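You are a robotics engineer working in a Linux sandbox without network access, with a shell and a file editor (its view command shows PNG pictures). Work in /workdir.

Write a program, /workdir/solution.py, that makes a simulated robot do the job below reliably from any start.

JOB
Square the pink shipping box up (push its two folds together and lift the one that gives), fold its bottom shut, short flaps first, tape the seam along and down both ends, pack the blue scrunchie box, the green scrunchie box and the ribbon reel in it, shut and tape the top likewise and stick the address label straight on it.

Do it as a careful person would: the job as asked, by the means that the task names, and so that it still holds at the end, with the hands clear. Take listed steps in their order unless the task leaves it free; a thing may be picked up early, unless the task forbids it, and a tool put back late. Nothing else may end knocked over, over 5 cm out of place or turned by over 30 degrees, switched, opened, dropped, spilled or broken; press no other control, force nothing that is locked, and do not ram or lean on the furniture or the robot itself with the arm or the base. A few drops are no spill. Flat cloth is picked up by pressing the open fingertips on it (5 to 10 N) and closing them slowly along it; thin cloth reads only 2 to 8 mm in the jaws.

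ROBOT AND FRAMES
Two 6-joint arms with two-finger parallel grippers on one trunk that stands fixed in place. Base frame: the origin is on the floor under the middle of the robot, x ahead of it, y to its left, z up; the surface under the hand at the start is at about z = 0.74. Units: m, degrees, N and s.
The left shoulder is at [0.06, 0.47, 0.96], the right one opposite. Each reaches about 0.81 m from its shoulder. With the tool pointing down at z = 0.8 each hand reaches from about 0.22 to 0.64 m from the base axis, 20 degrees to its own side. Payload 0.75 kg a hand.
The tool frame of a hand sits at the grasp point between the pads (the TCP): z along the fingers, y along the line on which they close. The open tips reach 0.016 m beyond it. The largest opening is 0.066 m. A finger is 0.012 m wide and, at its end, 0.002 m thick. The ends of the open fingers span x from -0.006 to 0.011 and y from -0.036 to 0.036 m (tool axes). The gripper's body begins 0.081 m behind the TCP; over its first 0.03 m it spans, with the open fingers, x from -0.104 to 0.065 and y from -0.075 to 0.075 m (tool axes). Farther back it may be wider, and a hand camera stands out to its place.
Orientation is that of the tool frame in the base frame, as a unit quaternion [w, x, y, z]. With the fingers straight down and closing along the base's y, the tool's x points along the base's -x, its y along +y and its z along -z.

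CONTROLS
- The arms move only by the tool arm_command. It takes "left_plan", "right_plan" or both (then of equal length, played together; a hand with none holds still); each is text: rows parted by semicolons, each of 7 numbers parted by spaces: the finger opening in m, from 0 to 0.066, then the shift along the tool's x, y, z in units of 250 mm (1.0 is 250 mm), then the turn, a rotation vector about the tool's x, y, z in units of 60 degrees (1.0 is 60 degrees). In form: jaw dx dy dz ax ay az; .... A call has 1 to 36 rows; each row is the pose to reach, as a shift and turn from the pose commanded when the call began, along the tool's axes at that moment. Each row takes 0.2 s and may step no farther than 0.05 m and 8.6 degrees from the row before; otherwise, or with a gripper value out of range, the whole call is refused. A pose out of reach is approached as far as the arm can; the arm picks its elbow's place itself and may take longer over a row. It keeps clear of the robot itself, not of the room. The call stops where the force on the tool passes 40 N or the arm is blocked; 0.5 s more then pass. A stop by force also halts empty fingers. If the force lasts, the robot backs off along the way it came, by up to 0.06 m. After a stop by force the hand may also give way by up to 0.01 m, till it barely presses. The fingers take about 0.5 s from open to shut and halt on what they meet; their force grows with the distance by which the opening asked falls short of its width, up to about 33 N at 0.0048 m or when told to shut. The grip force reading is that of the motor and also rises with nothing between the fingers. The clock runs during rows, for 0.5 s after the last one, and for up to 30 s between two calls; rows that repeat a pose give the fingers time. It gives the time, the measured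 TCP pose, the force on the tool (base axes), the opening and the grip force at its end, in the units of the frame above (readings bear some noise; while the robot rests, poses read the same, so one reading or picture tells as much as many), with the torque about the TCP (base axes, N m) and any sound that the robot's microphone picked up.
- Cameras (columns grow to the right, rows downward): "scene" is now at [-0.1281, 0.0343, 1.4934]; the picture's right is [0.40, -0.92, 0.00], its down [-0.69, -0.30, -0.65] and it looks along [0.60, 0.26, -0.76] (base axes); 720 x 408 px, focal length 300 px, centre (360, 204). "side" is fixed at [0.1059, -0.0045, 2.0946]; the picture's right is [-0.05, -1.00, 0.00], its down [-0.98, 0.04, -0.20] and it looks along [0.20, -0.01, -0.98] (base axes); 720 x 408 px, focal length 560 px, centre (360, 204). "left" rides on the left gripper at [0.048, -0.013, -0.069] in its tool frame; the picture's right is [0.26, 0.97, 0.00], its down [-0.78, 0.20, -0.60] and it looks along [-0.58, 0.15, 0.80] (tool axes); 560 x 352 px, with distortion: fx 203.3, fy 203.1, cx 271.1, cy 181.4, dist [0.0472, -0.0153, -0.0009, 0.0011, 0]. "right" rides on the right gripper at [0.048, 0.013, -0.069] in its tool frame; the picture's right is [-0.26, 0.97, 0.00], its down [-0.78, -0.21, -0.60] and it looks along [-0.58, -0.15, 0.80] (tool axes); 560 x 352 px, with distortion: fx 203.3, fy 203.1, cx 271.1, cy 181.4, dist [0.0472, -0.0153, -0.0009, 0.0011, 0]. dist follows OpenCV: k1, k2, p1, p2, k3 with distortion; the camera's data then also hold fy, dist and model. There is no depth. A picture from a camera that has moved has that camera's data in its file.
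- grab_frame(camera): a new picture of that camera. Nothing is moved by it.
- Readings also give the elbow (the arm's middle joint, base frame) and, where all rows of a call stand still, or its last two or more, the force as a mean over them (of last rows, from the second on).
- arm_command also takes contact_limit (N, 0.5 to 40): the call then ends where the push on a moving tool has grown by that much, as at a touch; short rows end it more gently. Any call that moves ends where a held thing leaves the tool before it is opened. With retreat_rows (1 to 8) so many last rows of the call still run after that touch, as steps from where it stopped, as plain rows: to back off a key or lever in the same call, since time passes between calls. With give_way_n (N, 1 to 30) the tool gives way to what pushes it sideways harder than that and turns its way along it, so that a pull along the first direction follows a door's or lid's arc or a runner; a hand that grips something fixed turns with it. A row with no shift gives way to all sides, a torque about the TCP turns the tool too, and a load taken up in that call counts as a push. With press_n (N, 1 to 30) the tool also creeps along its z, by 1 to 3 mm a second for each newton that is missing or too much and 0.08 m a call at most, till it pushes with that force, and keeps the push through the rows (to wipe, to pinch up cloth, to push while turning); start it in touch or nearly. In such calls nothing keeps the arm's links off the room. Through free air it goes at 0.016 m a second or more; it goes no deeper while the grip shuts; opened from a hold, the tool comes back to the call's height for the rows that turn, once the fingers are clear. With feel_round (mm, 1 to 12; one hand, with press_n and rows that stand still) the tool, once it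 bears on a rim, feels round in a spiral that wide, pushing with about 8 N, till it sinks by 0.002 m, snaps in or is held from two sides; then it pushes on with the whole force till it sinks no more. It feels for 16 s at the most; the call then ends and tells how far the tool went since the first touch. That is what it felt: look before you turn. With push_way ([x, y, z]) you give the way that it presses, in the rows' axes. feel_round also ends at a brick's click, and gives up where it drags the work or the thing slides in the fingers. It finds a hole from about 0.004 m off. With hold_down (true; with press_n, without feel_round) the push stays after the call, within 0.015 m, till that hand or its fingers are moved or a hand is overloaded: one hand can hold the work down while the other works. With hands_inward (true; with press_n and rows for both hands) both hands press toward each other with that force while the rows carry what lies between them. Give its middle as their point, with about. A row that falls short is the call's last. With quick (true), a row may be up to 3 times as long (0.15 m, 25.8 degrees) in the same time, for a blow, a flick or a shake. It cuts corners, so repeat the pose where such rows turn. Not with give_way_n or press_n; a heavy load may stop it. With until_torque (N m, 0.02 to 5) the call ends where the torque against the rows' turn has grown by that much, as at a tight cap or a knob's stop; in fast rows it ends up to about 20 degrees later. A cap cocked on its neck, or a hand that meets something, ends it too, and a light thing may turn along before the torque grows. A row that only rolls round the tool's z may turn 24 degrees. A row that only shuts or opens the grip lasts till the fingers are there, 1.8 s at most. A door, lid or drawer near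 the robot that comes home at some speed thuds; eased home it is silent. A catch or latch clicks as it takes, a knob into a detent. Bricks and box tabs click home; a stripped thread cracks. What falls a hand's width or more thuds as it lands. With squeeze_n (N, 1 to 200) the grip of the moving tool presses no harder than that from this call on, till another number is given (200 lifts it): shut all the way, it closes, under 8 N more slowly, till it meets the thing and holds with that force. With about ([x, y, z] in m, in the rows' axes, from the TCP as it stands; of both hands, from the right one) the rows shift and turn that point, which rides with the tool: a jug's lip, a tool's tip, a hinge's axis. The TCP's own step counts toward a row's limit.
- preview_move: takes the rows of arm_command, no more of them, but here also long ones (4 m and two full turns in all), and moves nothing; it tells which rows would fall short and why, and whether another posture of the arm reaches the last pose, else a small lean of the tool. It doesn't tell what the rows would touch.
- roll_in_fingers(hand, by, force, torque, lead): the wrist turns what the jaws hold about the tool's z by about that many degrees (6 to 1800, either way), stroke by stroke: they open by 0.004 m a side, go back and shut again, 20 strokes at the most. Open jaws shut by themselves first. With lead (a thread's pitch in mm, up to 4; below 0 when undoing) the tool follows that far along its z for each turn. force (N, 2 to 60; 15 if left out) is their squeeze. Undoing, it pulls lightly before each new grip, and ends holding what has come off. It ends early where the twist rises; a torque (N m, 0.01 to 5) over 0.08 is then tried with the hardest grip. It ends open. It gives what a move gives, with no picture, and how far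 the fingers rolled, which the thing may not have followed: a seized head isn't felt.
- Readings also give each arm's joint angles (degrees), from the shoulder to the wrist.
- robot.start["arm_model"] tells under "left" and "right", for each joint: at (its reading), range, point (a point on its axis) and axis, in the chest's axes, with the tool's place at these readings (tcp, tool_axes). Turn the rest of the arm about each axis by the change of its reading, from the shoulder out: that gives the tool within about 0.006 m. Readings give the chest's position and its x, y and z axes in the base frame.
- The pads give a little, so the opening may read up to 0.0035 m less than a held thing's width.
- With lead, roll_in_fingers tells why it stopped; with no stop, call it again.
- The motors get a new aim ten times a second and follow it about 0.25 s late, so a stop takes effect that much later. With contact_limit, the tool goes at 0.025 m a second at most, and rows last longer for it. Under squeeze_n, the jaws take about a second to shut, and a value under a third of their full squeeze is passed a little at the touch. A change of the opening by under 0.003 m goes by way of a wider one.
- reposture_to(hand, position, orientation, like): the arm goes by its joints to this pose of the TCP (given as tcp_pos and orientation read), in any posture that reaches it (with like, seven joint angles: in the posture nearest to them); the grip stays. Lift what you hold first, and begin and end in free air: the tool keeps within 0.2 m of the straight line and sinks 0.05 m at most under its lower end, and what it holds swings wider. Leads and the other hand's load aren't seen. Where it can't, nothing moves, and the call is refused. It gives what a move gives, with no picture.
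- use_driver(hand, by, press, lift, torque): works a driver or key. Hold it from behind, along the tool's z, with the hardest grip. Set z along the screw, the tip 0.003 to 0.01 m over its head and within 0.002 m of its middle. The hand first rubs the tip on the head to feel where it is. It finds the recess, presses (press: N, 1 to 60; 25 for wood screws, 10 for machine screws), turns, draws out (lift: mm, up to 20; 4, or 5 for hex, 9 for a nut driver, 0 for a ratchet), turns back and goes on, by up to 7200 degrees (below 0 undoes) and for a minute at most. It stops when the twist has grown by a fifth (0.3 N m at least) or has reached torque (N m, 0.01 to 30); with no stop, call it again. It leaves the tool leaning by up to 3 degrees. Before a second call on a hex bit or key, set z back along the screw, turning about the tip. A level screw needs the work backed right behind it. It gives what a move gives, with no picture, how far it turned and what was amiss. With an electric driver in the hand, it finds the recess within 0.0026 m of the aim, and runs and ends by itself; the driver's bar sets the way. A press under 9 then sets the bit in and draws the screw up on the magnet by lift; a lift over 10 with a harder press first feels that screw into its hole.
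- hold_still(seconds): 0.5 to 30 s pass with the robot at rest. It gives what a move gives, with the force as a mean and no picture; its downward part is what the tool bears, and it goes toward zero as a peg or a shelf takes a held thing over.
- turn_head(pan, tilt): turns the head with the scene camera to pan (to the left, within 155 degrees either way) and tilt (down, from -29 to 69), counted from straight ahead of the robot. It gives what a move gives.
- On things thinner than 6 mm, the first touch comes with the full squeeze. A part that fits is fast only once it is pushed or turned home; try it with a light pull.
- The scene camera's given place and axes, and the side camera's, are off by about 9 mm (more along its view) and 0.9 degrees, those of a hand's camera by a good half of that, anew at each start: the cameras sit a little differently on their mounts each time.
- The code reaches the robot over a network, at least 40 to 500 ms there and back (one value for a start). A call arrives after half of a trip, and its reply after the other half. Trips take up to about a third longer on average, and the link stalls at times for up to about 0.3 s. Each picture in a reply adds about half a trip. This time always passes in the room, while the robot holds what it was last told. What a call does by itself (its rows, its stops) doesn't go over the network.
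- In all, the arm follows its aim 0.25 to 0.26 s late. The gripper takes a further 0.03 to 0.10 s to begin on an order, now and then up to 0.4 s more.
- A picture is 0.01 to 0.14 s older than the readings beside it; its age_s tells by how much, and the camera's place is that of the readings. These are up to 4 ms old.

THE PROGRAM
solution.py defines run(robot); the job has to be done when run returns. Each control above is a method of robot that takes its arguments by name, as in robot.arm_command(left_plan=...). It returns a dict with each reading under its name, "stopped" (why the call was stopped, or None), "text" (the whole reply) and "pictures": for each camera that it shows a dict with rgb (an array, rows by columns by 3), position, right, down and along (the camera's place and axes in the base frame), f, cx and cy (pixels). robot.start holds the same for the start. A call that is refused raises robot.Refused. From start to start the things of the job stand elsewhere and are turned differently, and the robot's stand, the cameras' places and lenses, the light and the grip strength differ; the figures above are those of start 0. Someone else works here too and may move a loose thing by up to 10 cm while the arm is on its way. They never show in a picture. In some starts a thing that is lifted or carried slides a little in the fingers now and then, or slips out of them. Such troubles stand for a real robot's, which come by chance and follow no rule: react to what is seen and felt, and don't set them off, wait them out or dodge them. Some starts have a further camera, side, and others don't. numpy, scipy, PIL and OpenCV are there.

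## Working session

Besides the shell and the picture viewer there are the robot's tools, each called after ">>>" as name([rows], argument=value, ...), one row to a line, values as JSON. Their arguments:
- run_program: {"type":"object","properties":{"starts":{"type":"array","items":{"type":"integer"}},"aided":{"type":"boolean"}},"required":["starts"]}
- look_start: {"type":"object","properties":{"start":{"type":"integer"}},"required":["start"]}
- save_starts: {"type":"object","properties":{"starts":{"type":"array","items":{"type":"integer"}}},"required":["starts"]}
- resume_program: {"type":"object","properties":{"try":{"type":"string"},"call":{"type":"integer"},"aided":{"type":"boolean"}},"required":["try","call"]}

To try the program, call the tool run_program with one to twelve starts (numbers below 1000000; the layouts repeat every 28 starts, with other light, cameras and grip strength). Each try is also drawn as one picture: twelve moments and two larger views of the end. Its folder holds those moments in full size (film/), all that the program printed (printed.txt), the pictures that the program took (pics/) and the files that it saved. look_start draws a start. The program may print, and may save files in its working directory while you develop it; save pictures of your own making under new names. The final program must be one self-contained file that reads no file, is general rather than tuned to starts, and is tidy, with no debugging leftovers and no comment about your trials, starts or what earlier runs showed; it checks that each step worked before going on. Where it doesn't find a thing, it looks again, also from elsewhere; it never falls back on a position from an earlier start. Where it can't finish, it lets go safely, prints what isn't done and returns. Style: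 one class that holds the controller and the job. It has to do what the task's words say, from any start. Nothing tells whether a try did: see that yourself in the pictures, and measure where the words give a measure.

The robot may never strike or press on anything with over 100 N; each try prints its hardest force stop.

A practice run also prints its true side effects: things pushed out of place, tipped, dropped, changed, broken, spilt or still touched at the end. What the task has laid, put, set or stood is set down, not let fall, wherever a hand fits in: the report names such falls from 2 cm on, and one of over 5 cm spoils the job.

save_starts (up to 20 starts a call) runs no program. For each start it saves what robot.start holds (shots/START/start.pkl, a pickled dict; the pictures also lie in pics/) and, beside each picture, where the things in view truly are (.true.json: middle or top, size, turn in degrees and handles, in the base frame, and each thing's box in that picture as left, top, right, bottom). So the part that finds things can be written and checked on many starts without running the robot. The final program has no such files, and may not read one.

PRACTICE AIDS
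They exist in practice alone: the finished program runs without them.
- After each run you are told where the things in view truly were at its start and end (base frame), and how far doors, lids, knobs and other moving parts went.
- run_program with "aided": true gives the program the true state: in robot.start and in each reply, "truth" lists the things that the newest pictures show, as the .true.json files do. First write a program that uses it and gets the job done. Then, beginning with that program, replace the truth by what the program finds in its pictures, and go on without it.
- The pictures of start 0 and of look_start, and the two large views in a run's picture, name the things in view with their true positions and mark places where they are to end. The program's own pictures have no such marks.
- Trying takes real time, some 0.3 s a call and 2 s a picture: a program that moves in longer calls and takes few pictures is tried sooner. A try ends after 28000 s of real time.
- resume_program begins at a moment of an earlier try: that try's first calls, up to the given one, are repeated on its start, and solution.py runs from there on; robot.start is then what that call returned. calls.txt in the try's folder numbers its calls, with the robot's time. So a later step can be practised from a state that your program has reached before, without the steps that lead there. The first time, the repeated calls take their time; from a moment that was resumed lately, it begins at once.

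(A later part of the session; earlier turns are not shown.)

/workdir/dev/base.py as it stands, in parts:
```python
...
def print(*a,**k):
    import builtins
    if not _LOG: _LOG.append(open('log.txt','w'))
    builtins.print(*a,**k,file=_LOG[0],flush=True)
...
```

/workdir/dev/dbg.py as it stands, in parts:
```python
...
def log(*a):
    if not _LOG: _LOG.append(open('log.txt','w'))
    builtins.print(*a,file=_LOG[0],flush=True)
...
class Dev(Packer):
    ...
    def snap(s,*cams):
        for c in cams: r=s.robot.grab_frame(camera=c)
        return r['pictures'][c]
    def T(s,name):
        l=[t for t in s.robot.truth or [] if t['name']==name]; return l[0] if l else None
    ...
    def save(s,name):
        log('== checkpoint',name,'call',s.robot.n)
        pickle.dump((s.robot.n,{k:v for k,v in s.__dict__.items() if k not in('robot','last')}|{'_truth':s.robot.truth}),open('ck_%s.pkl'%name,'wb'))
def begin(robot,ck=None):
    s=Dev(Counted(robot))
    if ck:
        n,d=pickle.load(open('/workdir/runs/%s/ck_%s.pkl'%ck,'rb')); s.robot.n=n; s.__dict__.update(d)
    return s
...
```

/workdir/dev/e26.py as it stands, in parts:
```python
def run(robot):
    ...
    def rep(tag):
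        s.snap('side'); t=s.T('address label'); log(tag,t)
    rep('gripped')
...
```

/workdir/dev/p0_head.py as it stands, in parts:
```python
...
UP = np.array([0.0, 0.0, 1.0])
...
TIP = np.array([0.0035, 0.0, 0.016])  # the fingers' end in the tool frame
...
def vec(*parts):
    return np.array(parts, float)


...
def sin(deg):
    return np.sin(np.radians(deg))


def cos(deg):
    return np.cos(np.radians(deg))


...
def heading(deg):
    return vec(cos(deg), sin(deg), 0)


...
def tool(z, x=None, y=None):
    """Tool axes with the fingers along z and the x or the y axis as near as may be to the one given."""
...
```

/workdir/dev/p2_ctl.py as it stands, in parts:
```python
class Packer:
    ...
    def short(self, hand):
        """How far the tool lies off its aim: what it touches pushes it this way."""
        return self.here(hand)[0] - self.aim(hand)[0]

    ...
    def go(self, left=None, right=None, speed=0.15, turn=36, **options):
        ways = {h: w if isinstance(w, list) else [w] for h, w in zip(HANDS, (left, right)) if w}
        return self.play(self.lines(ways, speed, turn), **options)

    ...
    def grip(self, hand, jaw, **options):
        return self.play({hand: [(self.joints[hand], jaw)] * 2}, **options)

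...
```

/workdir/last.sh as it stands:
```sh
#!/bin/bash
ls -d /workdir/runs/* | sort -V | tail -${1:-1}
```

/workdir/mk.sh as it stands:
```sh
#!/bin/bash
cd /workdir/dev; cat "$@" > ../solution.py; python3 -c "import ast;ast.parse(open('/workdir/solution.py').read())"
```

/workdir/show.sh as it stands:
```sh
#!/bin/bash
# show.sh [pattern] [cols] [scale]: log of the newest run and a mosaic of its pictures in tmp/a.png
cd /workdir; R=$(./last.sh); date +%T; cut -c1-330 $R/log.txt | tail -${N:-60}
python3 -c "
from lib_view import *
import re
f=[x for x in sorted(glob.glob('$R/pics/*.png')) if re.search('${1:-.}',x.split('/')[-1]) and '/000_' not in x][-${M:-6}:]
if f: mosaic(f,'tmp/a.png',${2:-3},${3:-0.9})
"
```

View /workdir/tmp/a.png

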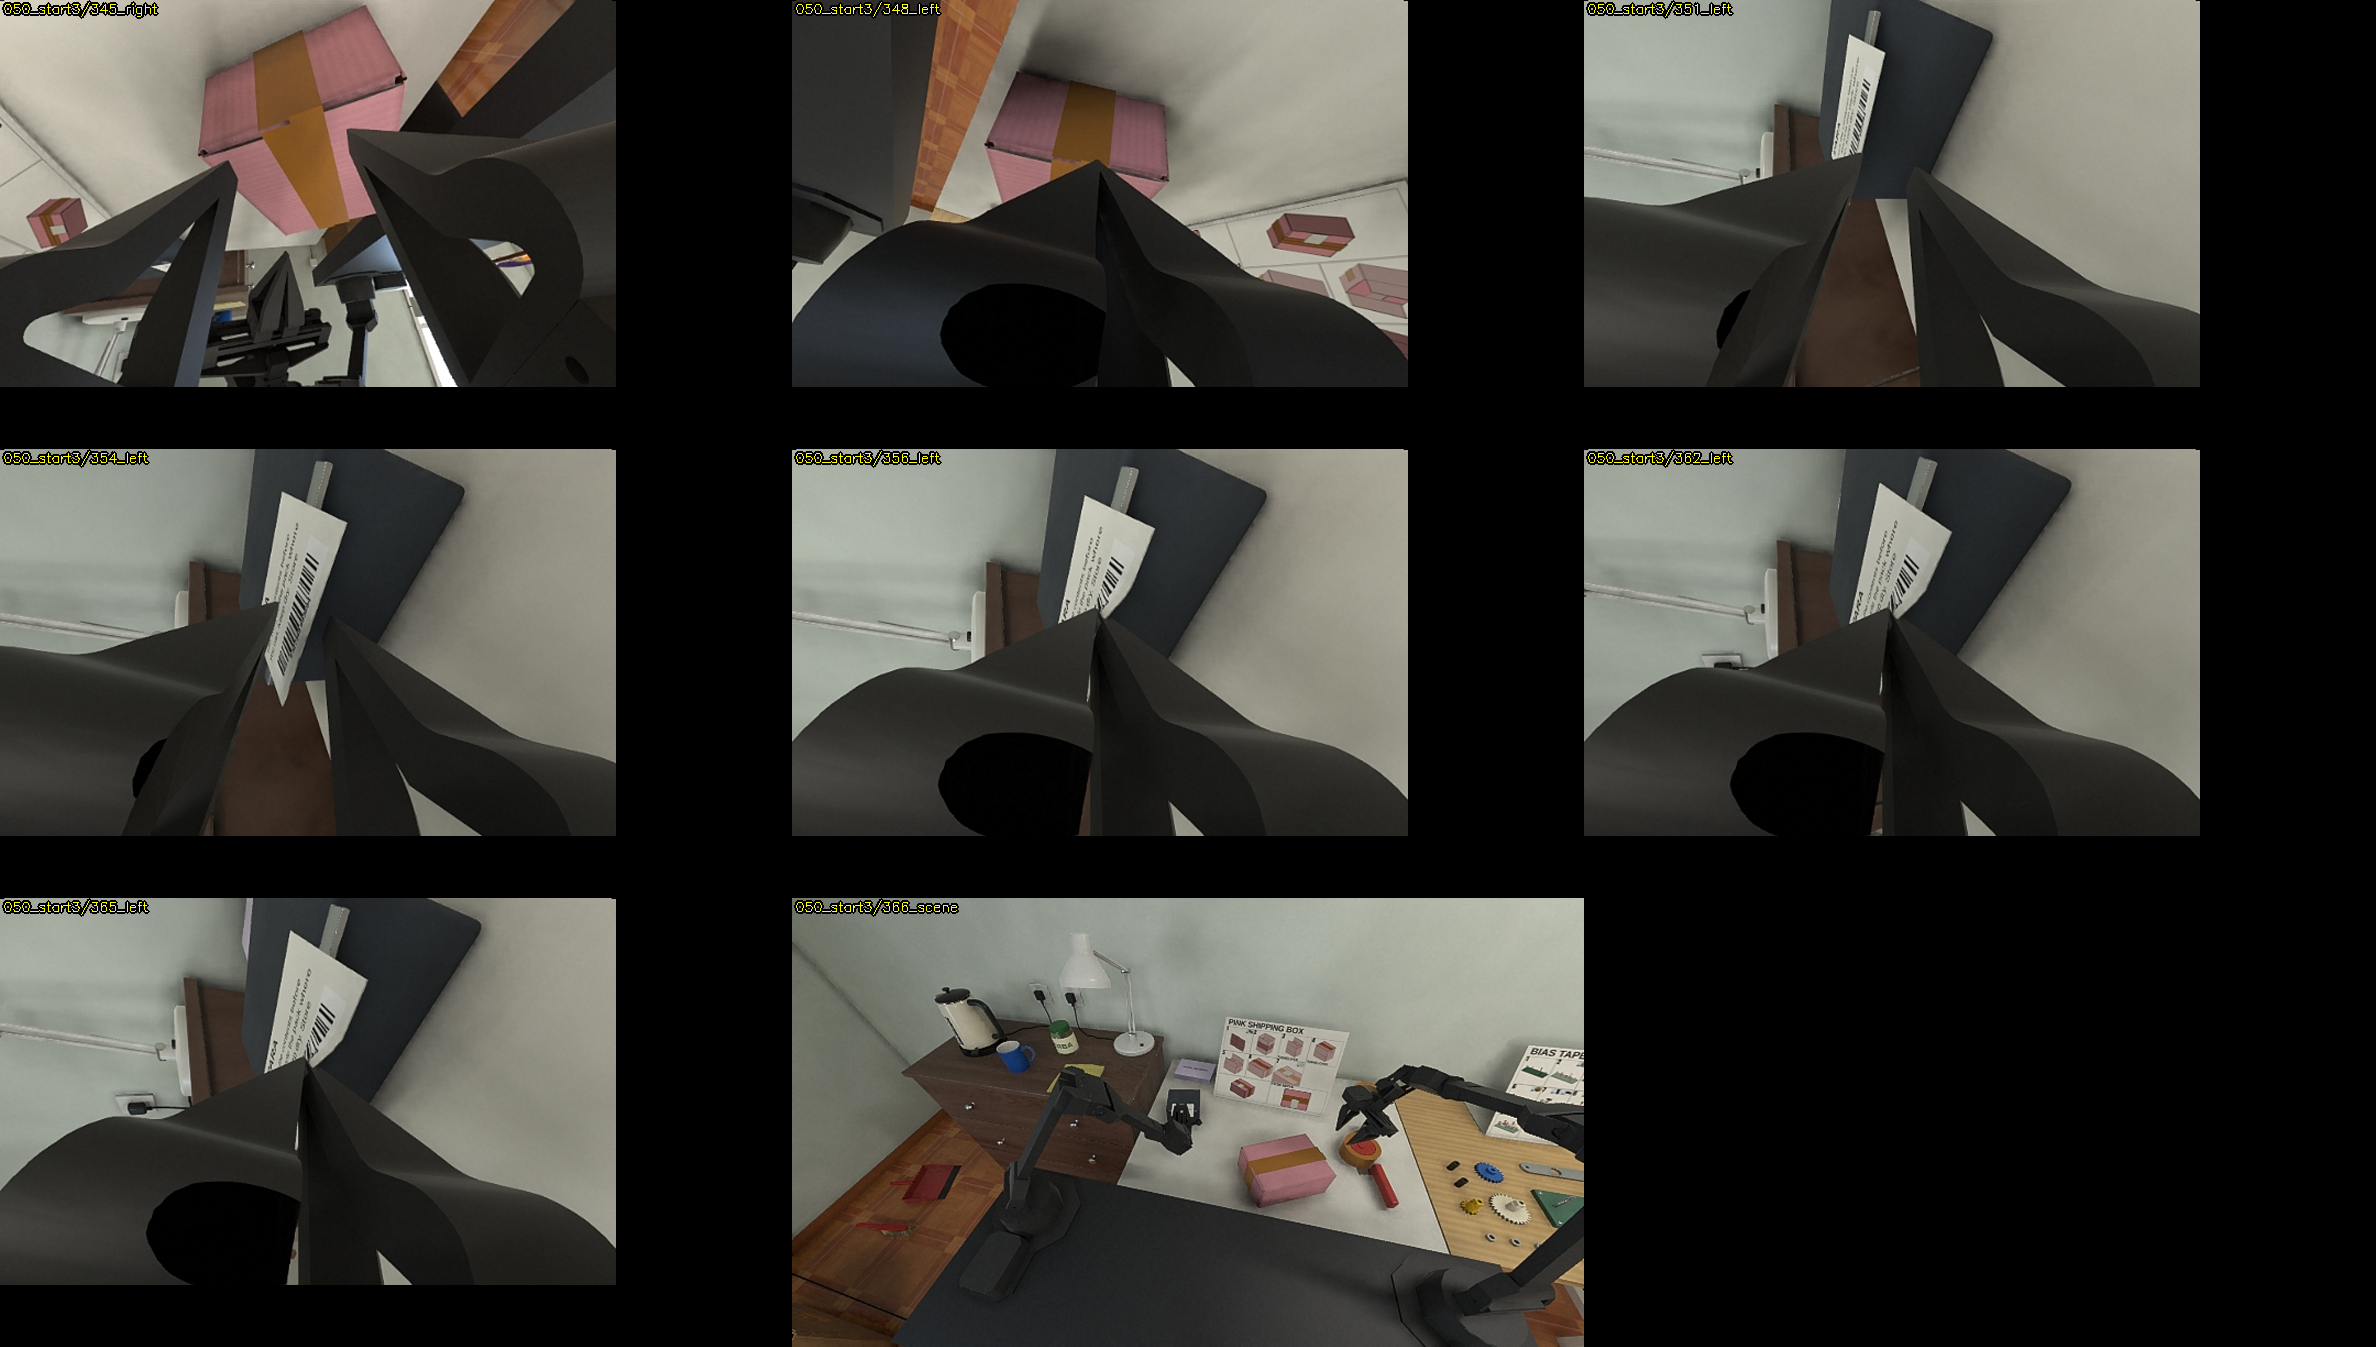

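```bash
cd /workdir; python3 -c "
from lib_view import *
from PIL import Image
R='runs/050_start3/pics/'
import glob
f=sorted(glob.glob(R+'*side.png')); print(f)
a=Image.open(R+'354_left.png').crop((180,0,440,260)).rotate(-90).resize((780,780),Image.LANCZOS)
b=Image.open(R+'365_left.png').crop((180,0,440,260)).rotate(-90).resize((780,780),Image.LANCZOS)
c=Image.open('runs/048_start3/pics/261_left.png').crop((120,150,520,352)).rotate(180).resize((1200,606),Image.LANCZOS)
d=Image.open('runs/049_start3/pics/339_side.png').crop((190,165,290,265)).resize((600,600),Image.LANCZOS)
o=Image.new('RGB',(1800,1390)); o.paste(a,(0,0)); o.paste(b,(780,0)); o.paste(c,(0,780)); o.paste(d,(1200,780)); o.save('tmp/a.png')
"
```

```text
['runs/050_start3/pics/342_side.png', 'runs/050_start3/pics/352_side.png', 'runs/050_start3/pics/357_side.png', 'runs/050_start3/pics/359_side.png', 'runs/050_start3/pics/361_side.png', 'runs/050_start3/pics/364_side.png']
```

View /workdir/tmp/a.png

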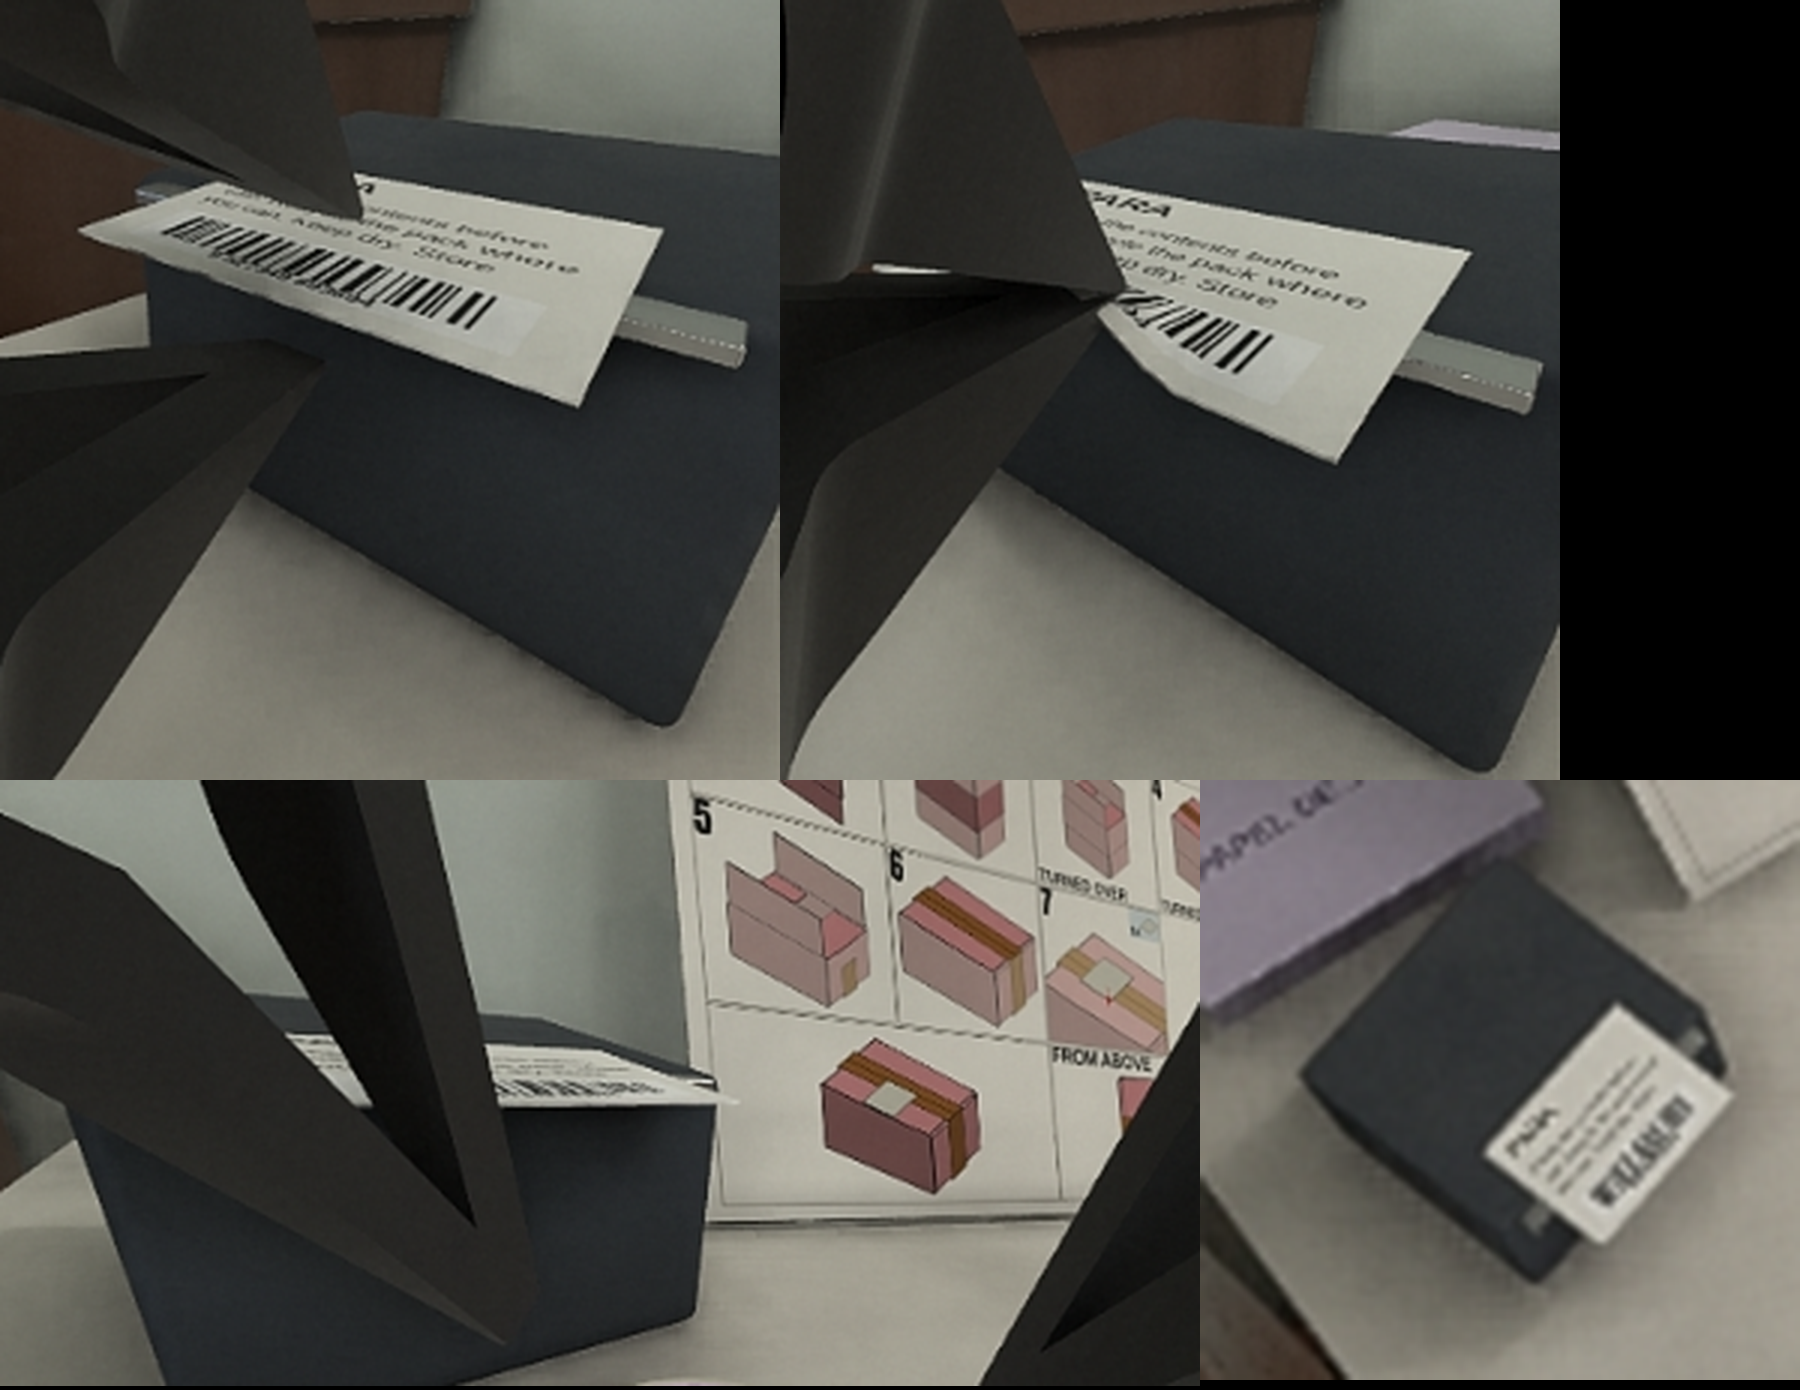

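```bash
cd /workdir/dev
cat > e27.py <<'EOF'
def run(robot):
    s=begin(robot,('050_start3','a')); s.verbose=True
    L=vec(.596,.204,.816); f=heading(13); a=heading(103)
    def P(fw,up,pitch):
        R=tool(f*cos(pitch)-UP*sin(pitch),x=-a); return L+fw*f+up*UP-R@TIP,R
    def rep(tag):
        t=s.T('address label'); u=s.T('label feeder'); log('   ',tag,t and (t['centre'],t['yaw'],t['tilt'],t['foot_top_z']),u and (u['centre'],u['tilt']))
    s.snap('left')
    s.go(left=P(-0.02,0.001,20),speed=0.04); s.grip('left',0); rep('gripped')
    for k,(fw,up,pitch) in enumerate(((-0.016,0.008,28),(-0.011,0.014,36),(-0.008,0.020,42),(-0.004,0.027,45),(0.0,0.034,45),(0.004,0.041,45),(0.008,0.048,45),(0.012,0.055,45),(0.016,0.062,45),(0.016,0.075,45))):
        ok=s.go(left=P(fw,up,pitch),speed=0.02,turn=15); rep(k)
        if k in(1,3,5,7,9) or not ok: s.snap('left')
        if not ok or s.short('left')[2]<-0.022: break
    s.snap('scene','left'); s.save('b')
EOF
../mk.sh p0_head.py p2_ctl.py p4_job.py dbg.py e27.py; python3 dry.py 050_start3 a | tail -5
```

```text
dry ok, t 14
```

>>> resume_program(try="050_start3", call=287, aided=true)

```text
start 3: the program ran to its end; ended at 592 s after 20 calls; force stops 0; side effects: order label is still touched; picture: runs/051_start3/film.png
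truly, at the start (base frame, m): pink shipping box middle [0.402, 0.024, 0.742], turned -85.0 degrees; scrunchie box middle [0.341, 0.204, 0.757], turned -80.0 degrees; pink shipping box inside top [0.36, 0.02, 0.818], turned -85.0 degrees; scrunchie box middle [0.426, 0.267, 0.757], turned -85.0 degrees; ribbon reel middle [0.524, 0.184, 0.753], turned -153.0 degrees; address label middle [0.596, 0.204, 0.816], turned -77.0 degrees; pink shipping box left bottom flap middle [0.317, 0.047, 0.748], turned to 0.0 degrees (shut 90.0, open 0.0); pink shipping box front bottom flap middle [0.316, 0.017, 0.742], turned to 0.0 degrees (shut 90.0, open 0.0); pink shipping box back bottom flap middle [0.328, -0.133, 0.751], turned to 0.0 degrees (shut 90.0, open 0.0); pink shipping box left wall middle [0.399, 0.054, 0.748], turned to 2.0 degrees (shut 90.0, open 0.0); pink shipping box back wall middle [0.414, -0.126, 0.751], turned to 178.0 degrees (shut 90.0, open 0.0); pink shipping box left top flap middle [0.481, 0.06, 0.748], turned to 0.0 degrees (shut 90.0, open 0.0); pink shipping box front top flap middle [0.488, 0.031, 0.742], turned to 0.0 degrees (shut 90.0, open 0.0); pink shipping box back top flap middle [0.5, -0.119, 0.751], turned to 0.0 degrees (shut 90.0, open 0.0); label feeder middle [0.647, 0.216, 0.777], turned -77.0 degrees; yellow rag middle [0.543, 0.608, 0.863], its own corners [[0.454, 0.68, 0.863], [0.472, 0.523, 0.863], [0.628, 0.538, 0.866], [0.611, 0.694, 0.863]], 100% lying open
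truly, at the end (base frame, m): pink shipping box middle [0.42, -0.114, 0.79], turned -64.0 degrees; address label middle [0.62, 0.212, 0.85], turned -78.0 degrees; label feeder middle [0.659, 0.22, 0.793], turned -78.0 degrees; tissue paper pack middle [0.807, 0.217, 0.754], turned -94.0 degrees; desk lamp switch middle [0.773, 0.433, 0.882], slid to -0.0 (shut 0.0, open 0.002); red tape gun middle [0.459, -0.41, 0.769], turned 10.0 degrees; pink shipping box right top flap middle [0.382, -0.213, 0.834], turned to 90.0 degrees (shut 90.0, open 0.0); pink shipping box right wall middle [0.4, -0.247, 0.79], turned to 87.4 degrees (shut 90.0, open 0.0); desk lamp middle [0.701, 0.48, 1.088], turned -90.0 degrees; shipping box leaflet middle [0.759, -0.101, 0.873], turned -95.0 degrees; pink shipping box back top flap middle [0.319, -0.171, 0.838], turned to 89.9 degrees (shut 90.0, open 0.0); bridge pillar middle [0.442, -0.672, 0.756], turned -90.0 degrees; small gear middle [0.367, -0.672, 0.762], turned -90.0 degrees; bridge pillar middle [0.502, -0.672, 0.756], turned -90.0 degrees; pink shipping box front top flap middle [0.386, -0.131, 0.838], turned to 90.3 degrees (shut 90.0, open 0.0); pink shipping box back wall middle [0.285, -0.188, 0.79], turned to 92.6 degrees (shut 90.0, open 0.0)
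truly, parts that move: pink shipping box left bottom flap turns from 90 (shut) to 0 (open) degrees: 0 at the start, 0 to 0 on the way, 0 at the end; pink shipping box front bottom flap turns from 90 (shut) to 0 (open) degrees: 0 at the start, 0 to 0 on the way, 0 at the end; pink shipping box back bottom flap turns from 90 (shut) to 0 (open) degrees: 0 at the start, 0 to 0 on the way, 0 at the end; pink shipping box left wall turns from 90 (shut) to 0 (open) degrees: 2 at the start, 2 to 87.4 on the way, 87.4 at the end; pink shipping box back wall turns from 90 (shut) to 0 (open) degrees: 178 at the start, 92.6 to 178 on the way, 92.6 at the end; pink shipping box left top flap turns from 90 (shut) to 0 (open) degrees: 0 at the start, 0 to 90 on the way, 90 at the end; pink shipping box front top flap turns from 90 (shut) to 0 (open) degrees: 0 at the start, 0 to 90.3 on the way, 90.3 at the end; pink shipping box back top flap turns from 90 (shut) to 0 (open) degrees: 0 at the start, 0 to 89.9 on the way, 89.9 at the end
```

```bash
cd /workdir; ./show.sh xxx | cut -c1-200; python3 -c "
from lib_view import *
from PIL import Image
f=sorted(glob.glob('$(./last.sh)/pics/*left.png'))[-6:]
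o=Image.new('RGB',(1560,1040))
for i,x in enumerate(f): o.paste(Image.open(x).crop((150,0,450,300)).rotate(-90).resize((520,520),Image.LANCZOS),(520*(i%3),520*(i//3)))
o.save('tmp/a.png')"
```

```text
15:51:32
#289 t573 l [0.561 0.200 0.822] e [-0.3 0.0 1.0] [-0.3 -0.1 -0.1] F [-8 6 5] w20.0 q [45 47 94 75 -54 50]
#290 t574 l [0.561 0.200 0.822] e [1.3 -0.2 3.9] [0.0 -0.4 0.1] F [-12 9 8] w0.0 q [45 47 94 76 -54 49]
    gripped ([0.596, 0.204, 0.819], -77.0, 0, [0.815, 0.822]) ([0.647, 0.216, 0.777], 0)
#291 t576 l [0.566 0.201 0.832] e [-2.4 -0.8 -1.2] [-0.2 0.2 0.1] F [-3 1 -6] w0.0 q [44 43 93 86 -47 38]
    0 ([0.596, 0.204, 0.82], -77.0, 0, [0.815, 0.825]) ([0.647, 0.216, 0.777], 0)
#292 t577 l [0.572 0.202 0.839] e [-6.2 -1.9 -6.0] [-0.2 0.8 0.1] F [-12 3 -7] w0.0 q [42 41 90 101 -42 23]
    1 ([0.596, 0.204, 0.822], -77.0, 0, [0.815, 0.828]) ([0.647, 0.216, 0.777], 0)
#294 t579 l [0.576 0.203 0.847] e [-8.3 -2.3 -11.0] [-0.0 1.2 0.2] F [-11 1 -8] w0.0 q [41 40 87 114 -40 9]
    2 ([0.596, 0.204, 0.822], -77.0, 0, [0.815, 0.83]) ([0.647, 0.216, 0.777], 0)
#295 t580 l [0.580 0.204 0.854] e [-10.7 -3.0 -16.0] [0.0 2.2 0.2] F [-10 3 -10] w0.1 q [40 40 84 123 -41 0]
    3 ([0.596, 0.204, 0.824], -77.0, 1, [0.816, 0.832]) ([0.648, 0.216, 0.778], 1)
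#297 t582 l [0.584 0.205 0.861] e [-10.1 -3.1 -16.5] [0.0 2.2 0.3] F [-10 -0 -11] w0.0 q [39 40 83 124 -41 -2]
    4 ([0.601, 0.205, 0.829], -77.0, 4, [0.82, 0.838]) ([0.65, 0.216, 0.781], 4)
#298 t584 l [0.588 0.206 0.868] e [-9.0 -2.5 -16.7] [-0.1 2.2 0.2] F [-7 -1 -12] w0.0 q [39 40 82 125 -42 -4]
    5 ([0.606, 0.206, 0.835], -77.0, 7, [0.825, 0.845]) ([0.652, 0.217, 0.784], 7)
#300 t586 l [0.592 0.207 0.875] e [-8.6 -2.4 -18.1] [-0.1 2.3 0.2] F [-4 -0 -14] w0.0 q [38 39 81 126 -42 -5]
    6 ([0.61, 0.207, 0.839], -77.0, 10, [0.828, 0.851]) ([0.655, 0.217, 0.787], 10)
#301 t587 l [0.596 0.208 0.882] e [-7.3 -1.9 -19.4] [-0.1 2.4 0.2] F [-1 -1 -16] w0.0 q [38 39 80 128 -42 -7]
    7 ([0.615, 0.208, 0.844], -77.0, 13, [0.832, 0.856]) ([0.657, 0.218, 0.79], 13)
#303 t589 l [0.600 0.208 0.889] e [-7.0 -0.7 -21.4] [0.2 2.2 0.3] F [1 0 -18] w0.0 q [37 39 79 128 -43 -9]
    8 ([0.62, 0.21, 0.848], -77.0, 16, [0.835, 0.861]) ([0.659, 0.219, 0.792], 16)
#304 t591 l [0.600 0.208 0.902] e [-6.9 1.6 -32.1] [0.9 3.3 0.1] F [6 -4 -21] w0.0 q [37 39 78 130 -44 -11]
    9 ([0.62, 0.212, 0.85], -78.0, 17, [0.836, 0.863]) ([0.659, 0.22, 0.793], 17)
== checkpoint b call 307
```

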